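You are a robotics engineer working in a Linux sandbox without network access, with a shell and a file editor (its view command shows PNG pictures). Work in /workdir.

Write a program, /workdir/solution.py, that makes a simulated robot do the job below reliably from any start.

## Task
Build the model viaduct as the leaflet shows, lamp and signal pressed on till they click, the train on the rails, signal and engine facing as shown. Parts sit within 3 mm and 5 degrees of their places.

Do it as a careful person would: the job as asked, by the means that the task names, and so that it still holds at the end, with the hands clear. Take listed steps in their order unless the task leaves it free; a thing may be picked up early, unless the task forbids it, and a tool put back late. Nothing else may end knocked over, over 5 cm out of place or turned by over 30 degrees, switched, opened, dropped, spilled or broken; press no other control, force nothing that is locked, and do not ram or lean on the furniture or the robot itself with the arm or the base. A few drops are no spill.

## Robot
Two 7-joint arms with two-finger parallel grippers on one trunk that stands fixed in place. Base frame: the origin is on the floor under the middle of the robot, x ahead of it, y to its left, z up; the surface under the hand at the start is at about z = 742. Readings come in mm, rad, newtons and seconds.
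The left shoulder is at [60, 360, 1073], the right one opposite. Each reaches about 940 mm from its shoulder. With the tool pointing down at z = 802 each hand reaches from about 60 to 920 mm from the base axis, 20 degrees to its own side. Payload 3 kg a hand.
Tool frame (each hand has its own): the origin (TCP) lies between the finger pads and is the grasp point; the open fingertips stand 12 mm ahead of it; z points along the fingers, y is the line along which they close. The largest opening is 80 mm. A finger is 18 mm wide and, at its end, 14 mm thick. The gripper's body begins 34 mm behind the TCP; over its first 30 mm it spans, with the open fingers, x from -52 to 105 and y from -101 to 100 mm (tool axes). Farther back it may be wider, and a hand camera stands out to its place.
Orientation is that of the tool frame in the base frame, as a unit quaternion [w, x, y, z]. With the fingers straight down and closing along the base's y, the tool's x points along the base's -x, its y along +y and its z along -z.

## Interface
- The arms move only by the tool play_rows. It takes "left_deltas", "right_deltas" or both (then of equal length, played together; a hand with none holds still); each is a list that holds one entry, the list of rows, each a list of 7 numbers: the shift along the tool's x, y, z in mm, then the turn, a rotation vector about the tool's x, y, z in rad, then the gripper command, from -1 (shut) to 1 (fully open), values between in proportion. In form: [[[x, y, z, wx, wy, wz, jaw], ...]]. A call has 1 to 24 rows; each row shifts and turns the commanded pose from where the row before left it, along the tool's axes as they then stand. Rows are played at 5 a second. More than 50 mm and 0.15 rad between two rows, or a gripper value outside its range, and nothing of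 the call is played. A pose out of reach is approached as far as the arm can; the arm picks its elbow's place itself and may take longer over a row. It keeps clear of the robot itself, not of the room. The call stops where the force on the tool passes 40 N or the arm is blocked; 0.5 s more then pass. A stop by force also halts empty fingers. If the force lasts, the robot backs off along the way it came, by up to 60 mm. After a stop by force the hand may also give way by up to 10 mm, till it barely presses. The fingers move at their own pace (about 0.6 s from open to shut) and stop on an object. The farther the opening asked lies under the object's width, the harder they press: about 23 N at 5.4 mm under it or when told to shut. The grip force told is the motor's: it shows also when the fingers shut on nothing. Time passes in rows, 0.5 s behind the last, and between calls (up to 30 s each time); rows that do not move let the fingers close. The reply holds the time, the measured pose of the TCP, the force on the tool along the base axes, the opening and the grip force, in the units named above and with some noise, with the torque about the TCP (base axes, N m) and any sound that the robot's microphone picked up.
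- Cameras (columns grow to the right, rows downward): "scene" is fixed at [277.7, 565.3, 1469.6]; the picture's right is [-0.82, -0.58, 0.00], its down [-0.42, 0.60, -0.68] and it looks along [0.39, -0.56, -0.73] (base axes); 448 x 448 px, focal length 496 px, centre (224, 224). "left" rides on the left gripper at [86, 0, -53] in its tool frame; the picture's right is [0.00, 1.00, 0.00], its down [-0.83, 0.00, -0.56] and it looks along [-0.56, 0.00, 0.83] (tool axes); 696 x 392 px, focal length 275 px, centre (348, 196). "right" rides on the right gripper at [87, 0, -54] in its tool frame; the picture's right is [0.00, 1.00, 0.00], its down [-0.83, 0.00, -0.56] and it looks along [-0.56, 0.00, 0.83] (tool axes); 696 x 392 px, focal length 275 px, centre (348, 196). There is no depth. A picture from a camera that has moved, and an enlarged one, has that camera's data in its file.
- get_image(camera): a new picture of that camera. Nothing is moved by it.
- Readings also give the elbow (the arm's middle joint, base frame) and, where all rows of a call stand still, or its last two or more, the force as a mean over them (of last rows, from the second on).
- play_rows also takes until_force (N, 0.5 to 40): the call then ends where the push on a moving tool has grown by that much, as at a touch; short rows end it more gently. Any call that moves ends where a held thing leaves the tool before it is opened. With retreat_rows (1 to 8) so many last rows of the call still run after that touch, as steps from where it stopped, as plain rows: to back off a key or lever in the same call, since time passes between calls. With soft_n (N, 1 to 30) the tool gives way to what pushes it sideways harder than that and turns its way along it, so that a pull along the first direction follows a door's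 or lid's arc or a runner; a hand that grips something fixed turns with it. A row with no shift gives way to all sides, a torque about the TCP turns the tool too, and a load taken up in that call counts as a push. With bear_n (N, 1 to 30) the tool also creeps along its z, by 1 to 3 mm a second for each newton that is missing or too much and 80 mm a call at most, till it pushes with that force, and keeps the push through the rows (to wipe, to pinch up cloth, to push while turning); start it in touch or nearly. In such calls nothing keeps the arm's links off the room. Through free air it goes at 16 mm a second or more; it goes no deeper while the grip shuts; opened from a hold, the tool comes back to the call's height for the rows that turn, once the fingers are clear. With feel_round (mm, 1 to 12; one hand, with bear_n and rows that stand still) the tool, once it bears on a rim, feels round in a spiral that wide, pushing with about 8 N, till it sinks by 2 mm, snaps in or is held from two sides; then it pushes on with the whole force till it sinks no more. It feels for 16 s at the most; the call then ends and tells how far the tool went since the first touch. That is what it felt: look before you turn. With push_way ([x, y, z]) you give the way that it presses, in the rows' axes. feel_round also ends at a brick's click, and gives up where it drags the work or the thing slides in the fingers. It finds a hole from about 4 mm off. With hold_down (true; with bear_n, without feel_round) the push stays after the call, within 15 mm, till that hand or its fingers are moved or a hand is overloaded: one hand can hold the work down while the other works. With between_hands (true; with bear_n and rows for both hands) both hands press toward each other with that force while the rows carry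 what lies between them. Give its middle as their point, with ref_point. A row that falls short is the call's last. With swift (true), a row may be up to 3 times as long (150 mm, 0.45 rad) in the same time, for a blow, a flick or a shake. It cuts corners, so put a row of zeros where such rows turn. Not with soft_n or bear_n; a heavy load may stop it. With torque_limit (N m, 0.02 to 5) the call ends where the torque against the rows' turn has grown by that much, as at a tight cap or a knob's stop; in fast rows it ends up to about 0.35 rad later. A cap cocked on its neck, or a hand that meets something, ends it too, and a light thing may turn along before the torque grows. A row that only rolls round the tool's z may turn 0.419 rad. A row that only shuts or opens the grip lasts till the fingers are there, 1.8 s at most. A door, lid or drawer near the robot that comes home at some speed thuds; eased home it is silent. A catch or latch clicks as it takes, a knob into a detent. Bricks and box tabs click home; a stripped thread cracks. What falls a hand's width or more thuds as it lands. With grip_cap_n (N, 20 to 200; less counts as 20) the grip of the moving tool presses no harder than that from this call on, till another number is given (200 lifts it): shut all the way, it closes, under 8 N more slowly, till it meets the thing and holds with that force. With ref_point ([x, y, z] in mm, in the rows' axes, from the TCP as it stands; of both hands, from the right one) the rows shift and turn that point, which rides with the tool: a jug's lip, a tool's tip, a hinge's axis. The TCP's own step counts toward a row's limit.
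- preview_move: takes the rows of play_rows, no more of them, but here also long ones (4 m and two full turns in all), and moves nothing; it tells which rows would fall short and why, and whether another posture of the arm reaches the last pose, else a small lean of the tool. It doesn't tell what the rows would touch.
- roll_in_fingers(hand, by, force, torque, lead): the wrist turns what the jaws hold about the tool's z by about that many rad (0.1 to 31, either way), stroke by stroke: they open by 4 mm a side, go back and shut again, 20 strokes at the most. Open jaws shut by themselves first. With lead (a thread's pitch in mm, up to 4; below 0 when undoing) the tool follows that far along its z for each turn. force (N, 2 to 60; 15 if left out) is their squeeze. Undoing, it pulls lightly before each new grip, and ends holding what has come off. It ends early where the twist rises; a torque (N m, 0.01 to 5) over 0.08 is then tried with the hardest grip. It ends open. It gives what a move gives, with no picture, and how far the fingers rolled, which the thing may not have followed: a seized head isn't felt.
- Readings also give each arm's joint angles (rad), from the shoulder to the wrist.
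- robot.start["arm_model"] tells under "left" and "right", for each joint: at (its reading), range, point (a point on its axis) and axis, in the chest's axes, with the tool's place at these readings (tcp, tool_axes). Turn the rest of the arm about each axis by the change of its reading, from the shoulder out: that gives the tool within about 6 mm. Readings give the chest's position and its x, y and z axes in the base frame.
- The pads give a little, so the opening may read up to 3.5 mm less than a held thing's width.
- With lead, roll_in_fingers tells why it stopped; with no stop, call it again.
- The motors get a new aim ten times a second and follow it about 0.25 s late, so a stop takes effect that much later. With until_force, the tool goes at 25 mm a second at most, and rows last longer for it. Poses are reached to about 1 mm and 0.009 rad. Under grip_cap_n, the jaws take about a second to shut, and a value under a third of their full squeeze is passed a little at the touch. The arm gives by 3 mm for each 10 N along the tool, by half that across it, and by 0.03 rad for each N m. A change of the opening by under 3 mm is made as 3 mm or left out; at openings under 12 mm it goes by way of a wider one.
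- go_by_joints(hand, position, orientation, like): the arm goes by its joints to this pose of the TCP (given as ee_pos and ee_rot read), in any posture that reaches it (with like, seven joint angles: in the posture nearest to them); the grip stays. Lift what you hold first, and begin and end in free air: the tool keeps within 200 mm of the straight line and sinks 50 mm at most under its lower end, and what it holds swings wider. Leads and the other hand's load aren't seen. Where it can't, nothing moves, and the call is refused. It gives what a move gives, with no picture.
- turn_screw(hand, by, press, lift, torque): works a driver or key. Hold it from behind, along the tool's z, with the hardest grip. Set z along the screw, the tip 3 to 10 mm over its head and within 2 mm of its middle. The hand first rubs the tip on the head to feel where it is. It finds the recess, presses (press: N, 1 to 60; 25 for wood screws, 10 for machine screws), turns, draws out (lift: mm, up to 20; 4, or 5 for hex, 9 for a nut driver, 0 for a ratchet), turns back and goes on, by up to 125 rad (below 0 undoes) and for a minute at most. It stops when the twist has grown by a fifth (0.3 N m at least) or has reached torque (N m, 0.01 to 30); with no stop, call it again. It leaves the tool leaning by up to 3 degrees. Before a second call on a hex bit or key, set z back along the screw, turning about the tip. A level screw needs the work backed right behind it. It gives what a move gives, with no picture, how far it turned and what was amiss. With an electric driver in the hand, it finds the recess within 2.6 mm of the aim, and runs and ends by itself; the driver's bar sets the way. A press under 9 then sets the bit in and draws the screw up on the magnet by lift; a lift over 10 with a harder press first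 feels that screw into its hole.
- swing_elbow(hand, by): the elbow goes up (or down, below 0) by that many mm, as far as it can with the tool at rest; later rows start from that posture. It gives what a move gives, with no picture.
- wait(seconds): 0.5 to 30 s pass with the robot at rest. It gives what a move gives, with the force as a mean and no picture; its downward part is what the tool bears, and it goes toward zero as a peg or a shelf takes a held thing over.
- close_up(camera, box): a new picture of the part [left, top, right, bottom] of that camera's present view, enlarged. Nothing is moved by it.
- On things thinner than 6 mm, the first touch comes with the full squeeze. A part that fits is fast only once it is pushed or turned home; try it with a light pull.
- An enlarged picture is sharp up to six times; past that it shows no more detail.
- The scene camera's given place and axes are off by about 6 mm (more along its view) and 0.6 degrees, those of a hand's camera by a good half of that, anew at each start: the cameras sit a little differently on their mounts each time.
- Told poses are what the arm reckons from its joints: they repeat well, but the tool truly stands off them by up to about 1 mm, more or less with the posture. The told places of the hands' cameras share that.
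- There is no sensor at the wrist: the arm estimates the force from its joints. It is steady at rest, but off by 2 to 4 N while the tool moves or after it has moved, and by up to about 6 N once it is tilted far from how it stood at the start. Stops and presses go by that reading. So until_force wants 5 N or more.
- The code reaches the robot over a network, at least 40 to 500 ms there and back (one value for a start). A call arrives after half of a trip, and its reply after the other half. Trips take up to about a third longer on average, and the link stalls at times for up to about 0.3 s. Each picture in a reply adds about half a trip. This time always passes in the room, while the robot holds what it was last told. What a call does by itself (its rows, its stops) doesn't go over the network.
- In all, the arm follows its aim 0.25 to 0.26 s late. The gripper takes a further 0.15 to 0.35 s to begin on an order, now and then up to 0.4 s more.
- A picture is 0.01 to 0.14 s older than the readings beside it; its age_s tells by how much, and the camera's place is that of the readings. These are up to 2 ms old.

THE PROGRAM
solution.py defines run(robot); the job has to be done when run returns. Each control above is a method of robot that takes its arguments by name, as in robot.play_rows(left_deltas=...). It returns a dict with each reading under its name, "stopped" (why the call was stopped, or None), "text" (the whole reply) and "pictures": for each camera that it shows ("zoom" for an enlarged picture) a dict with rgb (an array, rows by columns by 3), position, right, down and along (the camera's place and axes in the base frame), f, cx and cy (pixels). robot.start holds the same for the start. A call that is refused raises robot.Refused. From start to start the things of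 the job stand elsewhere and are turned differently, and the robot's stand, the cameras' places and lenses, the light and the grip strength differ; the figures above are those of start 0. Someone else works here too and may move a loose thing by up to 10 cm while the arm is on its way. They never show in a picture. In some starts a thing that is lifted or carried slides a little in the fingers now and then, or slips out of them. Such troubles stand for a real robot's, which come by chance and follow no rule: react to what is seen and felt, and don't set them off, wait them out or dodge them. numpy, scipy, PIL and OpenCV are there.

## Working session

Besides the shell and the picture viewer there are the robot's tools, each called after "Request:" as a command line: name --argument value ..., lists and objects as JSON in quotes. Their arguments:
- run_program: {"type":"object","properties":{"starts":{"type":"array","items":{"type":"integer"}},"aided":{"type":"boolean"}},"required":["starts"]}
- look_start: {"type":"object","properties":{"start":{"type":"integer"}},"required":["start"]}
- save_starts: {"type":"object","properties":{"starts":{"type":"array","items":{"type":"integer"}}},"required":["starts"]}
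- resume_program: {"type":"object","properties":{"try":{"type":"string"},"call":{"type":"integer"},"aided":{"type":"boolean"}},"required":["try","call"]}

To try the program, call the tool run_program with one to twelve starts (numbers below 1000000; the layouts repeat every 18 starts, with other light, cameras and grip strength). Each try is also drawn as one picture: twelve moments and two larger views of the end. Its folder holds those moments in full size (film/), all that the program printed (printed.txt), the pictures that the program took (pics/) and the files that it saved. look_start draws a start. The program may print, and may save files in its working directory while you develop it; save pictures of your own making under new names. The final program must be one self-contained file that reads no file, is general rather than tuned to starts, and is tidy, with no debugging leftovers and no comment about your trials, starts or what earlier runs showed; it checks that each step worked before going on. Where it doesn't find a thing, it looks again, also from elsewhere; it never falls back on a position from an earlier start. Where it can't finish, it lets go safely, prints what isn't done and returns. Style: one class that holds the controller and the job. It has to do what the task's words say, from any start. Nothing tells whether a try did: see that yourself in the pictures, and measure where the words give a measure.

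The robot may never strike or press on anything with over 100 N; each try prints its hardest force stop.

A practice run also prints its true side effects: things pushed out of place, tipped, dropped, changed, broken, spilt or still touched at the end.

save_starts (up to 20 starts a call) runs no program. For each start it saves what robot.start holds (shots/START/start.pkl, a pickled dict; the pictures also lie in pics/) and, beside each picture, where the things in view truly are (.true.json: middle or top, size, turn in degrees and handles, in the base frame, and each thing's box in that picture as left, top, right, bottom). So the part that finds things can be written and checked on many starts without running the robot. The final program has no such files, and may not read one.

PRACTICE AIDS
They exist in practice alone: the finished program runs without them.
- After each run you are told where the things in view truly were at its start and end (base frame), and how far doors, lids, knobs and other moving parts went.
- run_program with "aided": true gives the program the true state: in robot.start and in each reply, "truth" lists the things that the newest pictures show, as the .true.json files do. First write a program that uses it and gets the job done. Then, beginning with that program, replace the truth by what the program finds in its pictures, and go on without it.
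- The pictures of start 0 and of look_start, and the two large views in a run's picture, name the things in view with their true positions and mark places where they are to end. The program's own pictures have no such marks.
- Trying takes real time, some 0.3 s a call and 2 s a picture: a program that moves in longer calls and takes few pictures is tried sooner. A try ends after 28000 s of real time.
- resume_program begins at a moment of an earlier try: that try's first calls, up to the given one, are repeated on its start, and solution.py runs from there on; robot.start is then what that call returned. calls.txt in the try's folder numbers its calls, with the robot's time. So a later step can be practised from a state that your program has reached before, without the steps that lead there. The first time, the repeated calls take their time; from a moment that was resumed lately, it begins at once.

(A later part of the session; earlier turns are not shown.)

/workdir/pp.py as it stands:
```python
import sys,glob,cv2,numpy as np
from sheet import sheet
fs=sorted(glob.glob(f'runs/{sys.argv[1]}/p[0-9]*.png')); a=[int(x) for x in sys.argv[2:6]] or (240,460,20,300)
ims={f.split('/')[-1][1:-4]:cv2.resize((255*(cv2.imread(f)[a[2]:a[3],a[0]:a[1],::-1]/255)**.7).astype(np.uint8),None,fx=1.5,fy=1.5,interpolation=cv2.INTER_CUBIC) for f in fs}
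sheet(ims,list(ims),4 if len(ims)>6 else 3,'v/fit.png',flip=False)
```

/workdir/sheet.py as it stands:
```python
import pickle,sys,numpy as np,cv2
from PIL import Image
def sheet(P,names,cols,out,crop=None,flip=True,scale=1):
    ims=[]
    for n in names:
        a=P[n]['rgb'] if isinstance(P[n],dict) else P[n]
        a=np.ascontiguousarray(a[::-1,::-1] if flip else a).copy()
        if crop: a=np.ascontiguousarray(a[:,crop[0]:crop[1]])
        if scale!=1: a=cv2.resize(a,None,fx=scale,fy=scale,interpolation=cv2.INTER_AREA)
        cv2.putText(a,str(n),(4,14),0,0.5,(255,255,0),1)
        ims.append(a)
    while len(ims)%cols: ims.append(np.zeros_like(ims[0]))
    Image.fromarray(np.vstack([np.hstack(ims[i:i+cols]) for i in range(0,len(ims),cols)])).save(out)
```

Request:
resume_program --try "021_start37" --call 102

```text
start 37: the program ran to its end; ended at 309 s after 14 calls; force stops 0; side effects: via end1 is still touched; picture: runs/025_start37/film.png
truly, at the start (base frame, mm): scenic river base middle [620.0, -83.0, 750.0], turned -87.0 degrees; tall brick abutment middle [733.0, 180.0, 789.0], turned -156.0 degrees; brick pier middle [729.0, 275.0, 771.0], turned 61.0 degrees; long brick parapet middle [565.0, -341.0, 751.0], turned -89.0 degrees; tall brick abutment middle [660.0, 207.0, 789.0], turned -148.0 degrees; brick pier middle [624.0, 104.0, 771.0], turned 24.0 degrees; long brick parapet middle [629.0, -335.0, 751.0], turned -85.0 degrees; brick arch middle [473.0, 259.0, 761.0], turned -29.0 degrees; brick arch middle [488.0, 166.0, 762.0], turned 42.0 degrees; brick arch middle [587.0, 210.0, 762.0], turned -86.0 degrees; viaduct deck middle [463.0, -63.0, 752.0], turned -68.0 degrees; railway track middle [514.0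, -324.0, 748.0], turned -85.0 degrees; model steam engine middle [710.0, -389.0, 762.0], turned -140.0 degrees; model coal wagon middle [688.0, -317.0, 756.0], turned -170.0 degrees; model lineside hut middle [734.0, 35.0, 757.0], turned -25.0 degrees; model lamp post middle [781.0, -419.0, 748.0], turned -71.0 degrees
truly, at the end (base frame, mm): scenic river base middle [620.0, -82.0, 750.0], turned -87.0 degrees; tall brick abutment middle [614.0, 24.0, 799.0], turned 93.0 degrees; brick pier middle [729.0, 275.0, 771.0], turned 61.0 degrees; long brick parapet middle [565.0, -341.0, 751.0], turned -89.0 degrees; tall brick abutment middle [654.0, 203.0, 798.0], turned -148.0 degrees; brick pier middle [624.0, 104.0, 771.0], turned 24.0 degrees; long brick parapet middle [629.0, -335.0, 751.0], turned -85.0 degrees; brick arch middle [473.0, 259.0, 761.0], turned -29.0 degrees; brick arch middle [488.0, 166.0, 762.0], turned 42.0 degrees; brick arch middle [587.0, 210.0, 762.0], turned -86.0 degrees; viaduct deck middle [463.0, -63.0, 752.0], turned -68.0 degrees; railway track middle [514.0, -324.0, 748.0], turned -85.0 degrees; model steam engine middle [710.0, -389.0, 762.0], turned -140.0 degrees; model coal wagon middle [688.0, -317.0, 756.0], turned -170.0 degrees; model lineside hut middle [734.0, 35.0, 757.0], turned -25.0 degrees; model lamp post middle [781.0, -419.0, 748.0], turned -71.0 degrees
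force 44.0
open 296.3 [653.4, 203.2, 827.0] [0.4, 0.7, 2.0] 24.8  
shut 298.2 [653.4, 203.3, 827.1] [0.8, 0.0, 2.3] 12.8  
open 299.7 [653.5, 203.2, 827.0] [0.9, 0.1, 1.7] 24.8  
shut 301.6 [653.4, 203.2, 827.1] [0.7, -0.1, 2.7] 13.0  
open 303.0 [653.4, 203.1, 827.0] [1.3, 0.2, 2.0] 25.0  
shut 305.0 [653.3, 203.0, 827.0] [1.0, -0.7, 3.0] 13.0  
open 306.4 [653.3, 203.0, 827.0] [1.6, -0.4, 1.8] 25.0  
up8 308.2 [653.5, 203.1, 835.5] [-1.2, -0.6, 0.5] 25.0
```

```bash
cd /workdir; python pp.py $(ls runs | tail -1) 240 460 20 200
```

```text
(no output)
```

View /workdir/v/fit.png

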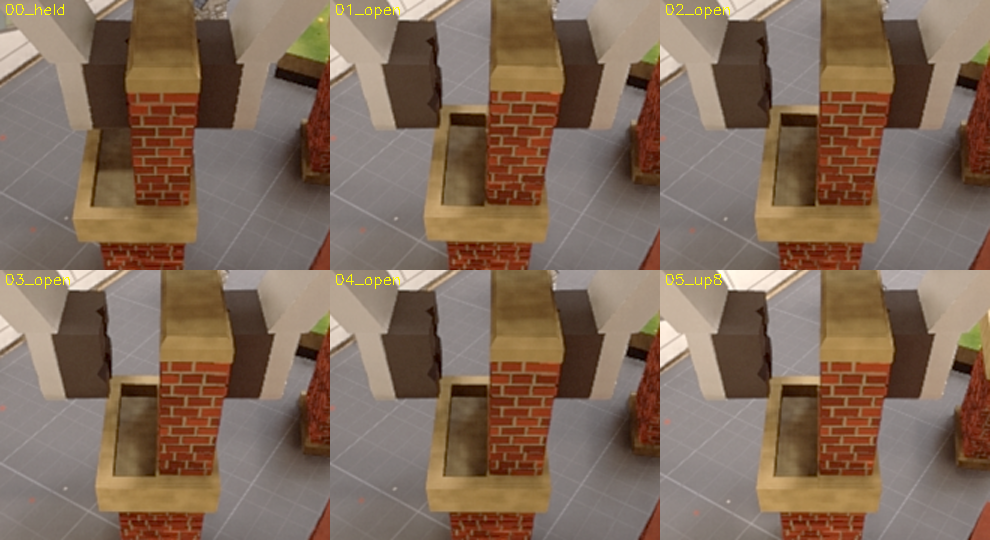

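```bash
cd /workdir && ls && wc -l src/*.py && cp -r src src_021 && cat probe_head.py && cat solution.py | tail -30
```

```text
build.py
cal.pkl
d1.py
d10.py
d11.py
d12.py
d13.py
d14.py
d15.py
d16.py
d17.py
d18.py
d19.py
d2.py
d20.py
d21.py
d22.py
d23.py
d24.py
d25.py
d26.py
d3.py
d4.py
d5.py
d6.py
d7.py
d8.py
d9.py
debug.py
dev.py
dims.py
e1.py
ed.py
lg.sh
lib0.py
mkset.py
mkset2.py
o1.txt
o2.txt
p40.py
p41.py
p42.py
p43.py
pics
pp.py
probe_head.py
runs
sheet.py
shots
showfit.py
sim.py
sm.sh
solution.py
src
src_013
src_015
src_018
src_019
start0
t_col.py
t_col2.py
t_det.py
t_dims.py
t_false.py
t_far.py
t_feat.py
t_feat2.py
t_hut.py
t_ik.py
t_leaf.py
t_load.py
t_miss.py
t_plan.py
t_refit.py
t_score.py
t_score2.py
t_score3.py
t_surv.py
t_surv2.py
t_why.py
tab.py
v
vw.py
zf.py
zoomfit.py
    85 src/00_head.py
   197 src/10_solids.py
   175 src/20_kit.py
   167 src/30_fit.py
   331 src/35_find.py
    55 src/40_arm.py
   326 src/50_grasp.py
   854 src/60_job.py
  2190 total
import numpy as np, cv2
def run(robot):
    s=robot.start; hand=max(('left','right'),key=lambda h:s[h+'_finger_force']); w=s[hand+'_finger_gap']; n=[0]
    def pic(tag):
        p=robot.get_image(camera=hand)['pictures'][hand]['rgb']; cv2.imwrite(f'p{n[0]:02d}_{tag}.png',p[::-1,::-1,::-1]); n[0]+=1
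    def go(tag,dz,o,rows=1,dy=0,dx=0,rz=0,rx=0,show=True,**k):
        r=robot.play_rows(**{hand+'_deltas':[[[dx/rows,dy/rows,dz/rows,rx/rows,0,rz/rows,o/40-1]]*rows]},**k)
        print(tag,r['time'],r[hand+'_ee_pos'],r[hand+'_force'],r[hand+'_finger_gap'],r['stopped'] or '',[l for l in r['text'].split('\n') if 'heard' in l] or '')
        if show: pic(tag)
import numpy as np, cv2
def run(robot):
    s=robot.start; hand=max(('left','right'),key=lambda h:s[h+'_finger_force']); w=s[hand+'_finger_gap']; n=[0]
    def pic(tag):
        p=robot.get_image(camera=hand)['pictures'][hand]['rgb']; cv2.imwrite(f'p{n[0]:02d}_{tag}.png',p[::-1,::-1,::-1]); n[0]+=1
    def go(tag,dz,o,rows=1,dy=0,dx=0,rz=0,rx=0,show=True,**k):
        r=robot.play_rows(**{hand+'_deltas':[[[dx/rows,dy/rows,dz/rows,rx/rows,0,rz/rows,o/40-1]]*rows]},**k)
        print(tag,r['time'],r[hand+'_ee_pos'],r[hand+'_force'],r[hand+'_finger_gap'],r['stopped'] or '',[l for l in r['text'].split('\n') if 'heard' in l] or '')
        if show: pic(tag)
    print('force',s[hand+'_finger_force'])
    o=w+12; pic('held')
    for i in range(3):
        go('open',0,o); go('shut',0,0,show=False)
    go('open',0,o); go('up8',-9,o,2)
```

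```bash
cd /workdir && cat src/50_grasp.py
```

```text
# ---------------------------------------------------------------- grasps and ways

# Per kind, best first: the axis along which the jaws close, the middle of the gripped faces, the width there,
# how far the fingertips reach past that middle, and how far toward the camera a long part is taken off its middle.
GRIPS = {
    'abutment': [(X, (5.45, 0, 82), 13, 9, 0), (Y, (5.45, 0, 82), 35.9, 9, 0), (Y, (-1, 0, 54.5), 44, 8, 0),
                 (X, (-1, 0, 54.5), 30, 8, 0), (Y, (0, 0, 30), 35.8, 8, 0), (X, (0, 0, 30), 23.8, 8, 0)],
    'pier': [(Y, (0, 0, 54.5), 44, 9, 0), (X, (0, 0, 54.5), 28, 9, 0), (Y, (0, 0, 30), 35.8, 7, 0), (X, (0, 0, 30), 19.8, 9, 0)],
    'hut': [(X, (0, 0, 17), 30, 8, 0), (Y, (0, 0, 17), 20.5, 8, 0)],
    'arch': [(Y, (0, 0, 34), 36, 10, 0), (X, (0, 0, 27), 69, 8, 0), (Y, (0, 0, 27), 36, 9, 24), (Y, (0, 0, 27), 36, 9, -24)],
    'deck': [(Y, (0, 0, 10), 58.2, 7, 18), (Y, (0, 0, 10), 58.2, 7, 0), (Y, (0, 0, 10), 58.2, 7, 34)],
    'track': [(Y, (0, 0, 7), 24.2, 2.2, 30), (Y, (0, 0, 7), 24.2, 2.2, 45), (Y, (0, 0, 7), 24.2, 2.2, 15)],
    'parapet': [(Y, (0, 0, 15.5), 8.2, 3, 18), (Y, (0, 0, 15.5), 8.2, 3, 34), (Y, (0, 0, 15.5), 8.2, 3, 0)],
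    'wagon': [(Y, (0, 0, 19), 23.9, 6, 0), (X, (0, 0, 18), 44.4, 6, 0)],
    'engine': [(Y, (-3, 0, 20), 24.2, 7, 0), (X, (0, 0, 20), 53.5, 7, 0)],
}
POST_WIDTH = 4.6
MOST_ROLL = 0.55
RELIEF_CORNER = np.array([-100, -900])


def make_grasp(frame, width, cost, from_top=False):
    """A grasp: the tool's pose in the part's frame, the width held, the opening to come and go with, and a cost.

    'taking' is the tool's pose before the fingers shut; it differs where they are to turn the part as they do.
    """
    return SimpleNamespace(frame=frame, taking=frame, width=width, opening=min(80, max(17, round(width + 9))),
                           cost=cost, from_top=from_top)


def grasp_from(axis, angle, middle, width, depth, ahead=0, cost=0.0):
    """The grasp that closes along an axis and comes from an angle about it off the part's top."""
    approach = turn(axis, angle) @ -Z
    rotation = np.column_stack([np.cross(axis, approach), axis, approach])
    cosine = max(abs(approach[2]), np.hypot(*approach[:2]))
    tips = middle + ahead * np.sign(rotation[0, 0]) * X + approach * (depth - 9 * np.sqrt(max(0, 1 - cosine ** 2))) / cosine
    return make_grasp(pose(tips - 12 * approach, rotation), width, cost, approach[2] < -0.85)


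def grasps_of(kind, frame):
    """The usual grasps of a part, which now has the given pose, in which the hand touches it with the pads alone."""
    grasps = [grasp_from(side * axis, side * angle, middle, width, depth, ahead, 0.4 * rank)
              for rank, (axis, middle, width, depth, ahead) in enumerate(GRIPS.get(kind.name, ()))
              for side in (1, -1) for angle in range(0, 360, 15)]
    if kind.name in POSTS:
        grasps += [grasp_from(turn(Z, heading) @ Y, angle, 27 * Z, POST_WIDTH, 10.2)
                   for heading in range(0, 360, 45) for angle in (0, -15, 15, -30, 30)]
        if frame[2, 2] < 0.7:
            grasps += grasps_of_lying_post(frame[2, :3])
    return [grasp for grasp in grasps if gap_between(HAND_BODY, grasp.frame, kind.skin, 4) > 3
            and gap_between(fingers(round(grasp.width) + 3), grasp.frame, kind.skin, 1) > 0.05]


def grasps_of_lying_post(up):
    """By the shaft, by the foot, and askew by the shaft so that the post swings round between the pads."""
    grasps = []
    for axis, side in product(unit(np.cross(Z, up)) * [[1], [-1]], (1, -1)):
        grasps += [grasp_from(axis, side * angle, 6 * Z, 15, 4) for angle in (45, 60, 75, 90)]
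        for angle, z in product((*range(54, 67, 3), 75, 90), (26, 30, 34)):
            grasps.append(grasp_from(axis, side * angle, z * Z, POST_WIDTH, 3.6))
            grasps[-1].opening += 22 * (angle < 70)
        for angle, skew in product((60, 70, 80), (-60, -45, -30, 30, 45, 60)):
            grasp = grasp_from(axis, side * angle, 29 * Z, POST_WIDTH, 3.6, cost=9 + abs(skew) / 12)
            grasp.taking = twisted(grasp.frame, np.r_[0, 0, 0, np.radians(skew) * up], 29 * Z)
            grasp.opening = round(24 + 0.6 * abs(skew))
            grasps.append(grasp)
    return grasps


def pinches_of(kind):
    """Makeshift grasps: between any two opposite faces, from all round, anywhere along the part, deep and shallow."""
    grasps, fine = [], face_samples(kind.solids, kind.planes, 2.0)
    for axis, angle in product((X, Y, Z), range(0, 360, 5)):
        approach = turn(axis, angle) @ np.roll(axis, 1)
        rotation = np.column_stack([np.cross(axis, approach), axis, approach])
        skin, faces, facing = kind.skin @ rotation, fine.points @ rotation, fine.normals @ axis
        for lever in (0, -4, 4, -8, 8, -13, 13, -20, 20, -30, 30, -42, 42, -54, 54):
            x = kind.centre @ rotation[:, 0] + lever
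            strip, near = skin[np.abs(skin[:, 0] - x) < 10], np.abs(faces[:, 0] - x) < 8.5
            flanks = [faces[near & (sign * facing > 0.95)] for sign in (-1, 1)]
            for tips in strip[:, 2].min() + np.array([5, 9, 14, 20, 28]) if len(strip) else ():
                sides = np.sort(strip[strip[:, 2] < tips + 0.5, 1])[[0, -1]]
                touched = [flank[(np.abs(flank[:, 1] - y) < 1) & (np.abs(flank[:, 2] - tips + 10) < 9.5)] for flank, y in zip(flanks, sides)]
                area, width = 4 * min(map(len, touched)), sides[1] - sides[0]
                if area > 20 and width < 72 and np.linalg.norm((touched[0].mean(0) - touched[1].mean(0))[::2]) < 4:
                    frame = pose(rotation @ (x, sides.mean(), tips - 12), rotation)
                    reach = np.linalg.norm((touched[0].mean(0) - kind.centre @ rotation)[::2])
                    grasps += [make_grasp(tool, width, 1.5 + reach / 25 + 120 / area) for tool in (frame, frame * (-1, -1, 1, 1))]
    return grasps


def ways_to_lie(kind):
    """The poses, about the origin, in which a part can safely be left on the table."""
    return [rest @ twin for rest in kind.rests for twin in kind.symmetry[:1 if abs(rest[2, 2]) > 0.9 else None]
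            if (kind.corners @ rest[2, :3]).max() + rest[2, 3] < 100]


def best_for_each_move(kind, grasps, costs):
    """The best few grasps for each move between places, given by their rows of costs, and the part's ways to lie."""
    lying = [posture_costs(kind, shifted(rest, TABLE_Z * Z), grasps) for rest in ways_to_lie(kind)]
    own = np.array([grasp.cost for grasp in grasps])
    totals = (a + b + own for a, b in combinations([*costs, *lying], 2))
    return [grasps[i] for i in sorted({i for total in totals for i in np.argsort(total)[:4] if np.isfinite(total[i])})]


def way_off(tool):
    """The direction nearest to straight up in which the open fingers slide off a part."""
    return unit(Z - tool[:3, 1] * tool[2, 1])


def crowding(tool, opening, cloud):
    """What it costs that the hand comes near the cloud on its way down to a pose; infinite if it may touch."""
    cost = 0.0
    for form, least, ample, rises in ((HAND_BODY, 3, 15, (0, 30)), (fingers(opening), 0.3, 5, (0, 12, 28))):
        gap = ample
        for rise in rises:
            gap = gap_between(form, shifted(tool, rise * way_off(tool)), cloud, gap)
            if gap < least:
                return np.inf
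        cost += 4 * (1 - gap / ample) ** 2
    return cost


def share_hidden(tree, lens, points):
    """The share of the points that a cloud, given as a search tree, hides from a lens."""
    rays = lens + np.linspace(0, 0.8, 28)[:, None, None] * (points - lens)
    return np.isfinite(tree.query(rays, distance_upper_bound=2.8)[0]).any(0).mean()


def tools_for(frame, grasps):
    return frame @ np.array([grasp.frame for grasp in grasps]).reshape(-1, 4, 4)


def posture_costs(kind, frame, grasps):
    """What it costs, per grasp, that the hand leans and comes near the table; infinite where that goes too far."""
    tools = tools_for(frame, grasps)
    lean = np.degrees(np.arccos((-tools[:, 2, 2]).clip(-1, 1)))
    sunk = min(0, height_over_table(kind, frame))
    headroom = height_over_table(HAND_BODY, tools) - sunk
    fair = (lean < 68) & (np.abs(tools[:, 2, 1]) < MOST_ROLL) & (headroom > 3.5)
    for i in np.flatnonzero(fair):
        fair[i] = height_over_table(fingers(grasps[i].opening), tools[i]) - sunk > 0.3
    return np.where(fair, (lean / 25) ** 2 + 4 * (1 - headroom / 15).clip(0) ** 2, np.inf)


def reach_costs(arm, tools):
    """What it costs that the arm nears its limits or twists its forearm, at tool poses or just above; infinite out of reach."""
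    angles, room, joints = solve_arm(arm, np.concatenate([tools, tools + 50 * np.outer([0, 0, 1, 0], [0, 0, 0, 1])]))
    room = np.where(joints[:, 5, 0] > 270, room, -1).reshape(2, -1).min(0)
    twist = np.abs(angles[:, 4]).reshape(2, -1).max(0)
    return np.where(room > 0.06, 3 * (1 - room / 0.35).clip(0) ** 2 + 12 * (twist - 1.1).clip(0) ** 2, np.inf)


def grasp_costs(arms, kind, frame, grasps, cloud, seating=False):
    """The cost, per hand and grasp, of taking or leaving a part at a pose; infinite where that can't be done.

    For seating a part the camera also has to see it from just above that pose.
    """
    tools = tools_for(frame, grasps)
    costs = np.tile(posture_costs(kind, frame, grasps), (len(arms), 1))
    fair = np.isfinite(costs[0])
    if not fair.any():
        return costs
    costs[:, fair] += [reach_costs(arm, tools[fair]) for arm in arms]
    cloud = cloud[np.linalg.norm(cloud - frame[:3, 3], axis=1) < 330 + kind.radius]
    tree = cKDTree(cloud) if seating else None
    skin = apply(shifted(frame, 12 * Z), kind.faces.points[::len(kind.faces.points) // 24])
    cloud = np.vstack([cloud, apply(frame, kind.skin)])
    for i in np.flatnonzero(np.isfinite(costs).any(0)):
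        costs[:, i] += crowding(tools[i], grasps[i].opening, cloud)
        if seating and np.isfinite(costs[:, i]).any():
            costs[:, i] += 12 * share_hidden(tree, apply(tools[i], LENS) + 12 * Z, skin) ** 2
    return costs


def stages_at(spot, kind, frame, cloud):
    """The poses in which a part, which now has the given pose, could be left at a spot."""
    if kind.name in POSTS:
        middle = apply(frame, kind.centre)
        rests = [kind.rests[0], shifted(frame, -np.r_[middle[:2], TABLE_Z + height_over_table(kind, frame)])][:1 + (frame[2, 2] < 0.7)]
    else:
        rests = ways_to_lie(kind)
    stages = [pose(spot, turn(Z, heading)) @ rest for rest in rests for heading in range(0, 360, 30)]
    return [stage for stage in stages if gap_between(kind, stage, cloud, 20) >= 20 and apply(stage, kind.corners)[:, 0].min() > 330]


def part_way(start, end, share, spin=0):
    """The pose at a share of the straight way between two, with so many more full rolls of the tool on all of it."""
    rotation = Rotation.from_rotvec(share * rotation_between(start, end)).as_matrix()
    return pose(start[:3, 3] + share * (end[:3, 3] - start[:3, 3]), rotation @ start[:3, :3] @ turn(Z, share * 360 * spin))


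def turn_on_way(start, end, spin):
    rotation = rotation_between(start, end)
    roll = 2 * np.pi * spin * unit(start[:3, 2] + end[:3, 2])
    return np.linalg.norm(rotation + roll) + 2 * abs(spin) * np.linalg.norm(np.cross(rotation, start[:3, 2]))


def line(start, end, step=40.0, spin=0):
    """Poses, a row apart, from one pose to another; the first and the last row are gentler."""
    count = int(max(np.linalg.norm(end[:3, 3] - start[:3, 3]) / step, turn_on_way(start, end, spin) / 0.135)) + 1
    shares = np.cumsum([0.4, *[1] * count, 0.4] if count > 1 else [1])
    return [part_way(start, end, share, spin) for share in shares / shares[-1]]


def followable(arm, poses):
    """Whether the arm can go through the poses without meeting a joint's limit."""
    angles, room, _ = solve_arm(arm, poses)
    return room.min() > 0.02 and np.abs(np.diff(angles[:, 6])).max(initial=0) < 1


def keeps_clear(carried, tools, cloud, margin, height=0):
    """Whether the (shape, pose in the tool) pairs keep a margin from the cloud and a height over the table."""
    return all(height_over_table(form, tool @ place) > max(margin, height) and gap_between(form, tool @ place, cloud, margin) >= margin
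               for tool in tools for form, place in carried)


def at_height(frame, z):
    return shifted(frame, (z - frame[2, 3]) * Z)


def way_over(arm, start, end, carried, cloud, floor, step):
    """Poses that lead up, across and down, as low as what is carried keeps clear; across above 'floor' if possible."""
    for (margin, height), z in product(((18, floor), (18, 0), (6, 0)), range(int(min(start[2, 3], end[2, 3])), 1130, 15)):
        first, last = (at_height(frame, max(z, frame[2, 3])) for frame in (start, end))
        for spin in (0, 1, -1) if keeps_clear(carried, (first, last), cloud, margin, height) else ():
            across = line(first, last, 20, spin)
            if followable(arm, [start, first, *across, end]):
                if keeps_clear(carried, across, cloud, margin, height):
                    legs = [(start, first, 0), (first, last, spin), (last, end, 0)]
                    return [tool for a, b, rolls in legs if not np.allclose(a, b) for tool in line(a, b, step, rolls)]
                break
    return None


def relief_of(cloud):
    """The height of whatever stands within about 10 mm of each 5 mm cell, the cells counted from RELIEF_CORNER."""
    relief = np.full((280, 360), TABLE_Z)
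    np.maximum.at(relief, tuple(np.rint((cloud[:, :2] - RELIEF_CORNER) / 5).astype(int).clip(0, (279, 359)).T), cloud[:, 2])
    return ndimage.maximum_filter(relief, 5)


def touching_heights(relief, skin, spots):
    """The height of the tool, over each of the spots, at which points that lie about it as given touch the relief."""
    cells, which = np.unique(np.rint(skin[:, :2] / 5).astype(int) @ (relief.shape[1], 1), return_inverse=True)
    lowest = np.full(len(cells), np.inf)
    np.minimum.at(lowest, which, skin[:, 2])
    under = np.rint((spots - RELIEF_CORNER) / 5).astype(int) @ (relief.shape[1], 1)
    return (relief.take(under[..., None] + cells, mode='clip') - lowest).max(-1)


def best_bends(arm, start, end, spin, skin, relief, mat):
    """Two spots, between which the tool turns, for a way that passes over little and keeps off the table's edges."""
    ends = np.array([start[:2, 3], end[:2, 3]])
    low, high = ends.min(0) - 200, ends.max(0) + 200
    grid = np.stack(np.meshgrid(*map(np.arange, low, high, (10, 10)), indexing='ij'), -1)
    angle = turn_on_way(start, end, spin)
    lifts = np.array([touching_heights(relief, skin @ part_way(start, end, share, spin)[:3, :3].T, grid)
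                      for share in np.linspace(0, 1, 2 + int(angle / 0.3))])
    edge = (grid[..., 1] - mat[3] + 130).clip(0) + (np.maximum(mat[0] - 130, 390) - grid[..., 0]).clip(0)
    risks = lifts - lifts.min((1, 2), keepdims=True) + 20 + edge / 2

    def leg(a, b, turned):
        total = 0
        for share, stage in zip(np.linspace(0, 1, 30), np.linspace(*turned, 30)):
            i, j = np.moveaxis(((a + share * (b - a) - low) / 10 + 0.5).astype(int), -1, 0)
            total = total + risks[round(stage * (len(risks) - 1)), i, j]
        return total * np.maximum(np.linalg.norm(b - a, axis=-1), 130 * angle * np.ptp(turned))

    spots = np.vstack([ends, grid[1:-1:3, 1:-1:3].reshape(-1, 2)])
    first, last = (spots[np.isfinite(reach_costs(arm, np.array([pose((*spot, frame[2, 3]), frame[:3, :3]) for spot in spots])))
                         | (np.arange(len(spots)) == own)] for own, frame in enumerate((start, end)))
    total = leg(ends[0], first, (0, 0))[:, None] + leg(first[:, None], last, (0, 1)) + leg(last, ends[1], (1, 1))
    i, j = np.unravel_index(total.argmin(), total.shape)
    return first[i], last[j]


def low_way(arm, start, end, skin, cloud, mat, room):
    """Poses that carry points of the tool round things rather than over them, 'room' mm above what lies beneath."""
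    spin = next((spin for spin in (0, 1, -1) if np.abs(np.diff(solve_arm(arm, [start, *line(start, end, 40, spin)])[0][:, 6])).max() < 1), 0)
    relief = relief_of(cloud)
    bends = [pose((*spot, 0), frame[:3, :3]) for spot, frame in zip(best_bends(arm, start, end, spin, skin, relief, mat), (start, end))]
    stops = [at_height(start, 0), *bends, at_height(end, 0)]
    way = stops[:1] + [tool for a, b, rolls in zip(stops, stops[1:], (0, spin, 0)) if not np.allclose(a, b) for tool in line(a, b, 20, rolls)]
    needs = room + np.array([touching_heights(relief, skin @ tool[:3, :3].T, tool[:2, 3]) for tool in way])
    needs = ndimage.maximum_filter1d(needs, 3)
    needs[[0, -1]] = np.maximum(needs[[0, -1]], (start[2, 3], end[2, 3]))
    rows = np.arange(len(way))
    way = [at_height(tool, z) for tool, z in zip(way, (needs - 22 * np.abs(rows[:, None] - rows)).max(1))]
    return [*line(start, way[0], 22), *way[1:], *line(way[-1], end, 22)]


def hands_apart(a, b, margin):
    """Whether the hands keep a margin from each other in two grasps of one part, and on their ways to and from them."""
    return all(gap_between(form, near.frame @ pose(-back * Z), apply(far.frame, hand_skin(far.opening)), margin) >= margin
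               for back in (0, 30) for near, far in ((a, b), (b, a)) for form in (HAND_BODY, fingers(near.opening)))


def varied(grasps, costs):
    """The cheapest grasp, as (cost, grasp), of each place along the part, lean along it, and side of the camera."""
    best = {}
    for i in np.argsort(-costs):
        frame = grasps[i].frame
        if np.isfinite(costs[i]):
            best[round(frame[0, 3] / 10), round(4 * frame[0, 2]), frame[0, 0] > 0] = costs[i], grasps[i]
    return list(best.values())


def meeting_pose(arms, kind, grasps, cloud):
    """A pose of a part before the robot in which the left and the right hand can hold it with the given grasps."""
    wrists = [-grasp.frame[:3, 2] for grasp in grasps]
    half = np.degrees(np.arccos(np.clip(wrists[0] @ wrists[1], -1, 1))) / 2
    rotation = Rotation.align_vectors([turn(X, -half) @ Z, turn(X, half) @ Z], wrists)[0].as_matrix()
    middle = (grasps[0].frame[:3, 3] + grasps[1].frame[:3, 3]) / 2
    frames = np.array([pose((x, 0, TABLE_Z + height), turn(Y, -tilt) @ rotation) @ pose(-middle)
                       for height in range(60, 300, 40) for x in (460, 520, 580) for tilt in (0, 25, 50)])
    costs = frames[:, 2, 3] / 40 + sum(reach_costs(arm, frames @ grasp.frame @ pose(-back * Z))
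                                       for arm, grasp in zip(arms, grasps) for back in (0, 60))
    carried = [(kind, pose()), *((form, grasp.frame) for grasp in grasps for form in (HAND_BODY, fingers(grasp.opening)))]
    return next((frames[i] for i in np.argsort(costs) if np.isfinite(costs[i]) and keeps_clear(carried, [frames[i]], cloud, 20)), None)


def looking_at(point, heading, slant, distance, mount):
    """The tool pose whose camera looks at a point along a heading, 'slant' degrees off straight down."""
    axes = turn(Z, heading) @ turn(Y, -slant) @ np.column_stack([Y, X, -Z])
    return pose(point - distance * axes[:, 2], axes) @ inverse(mount)
```

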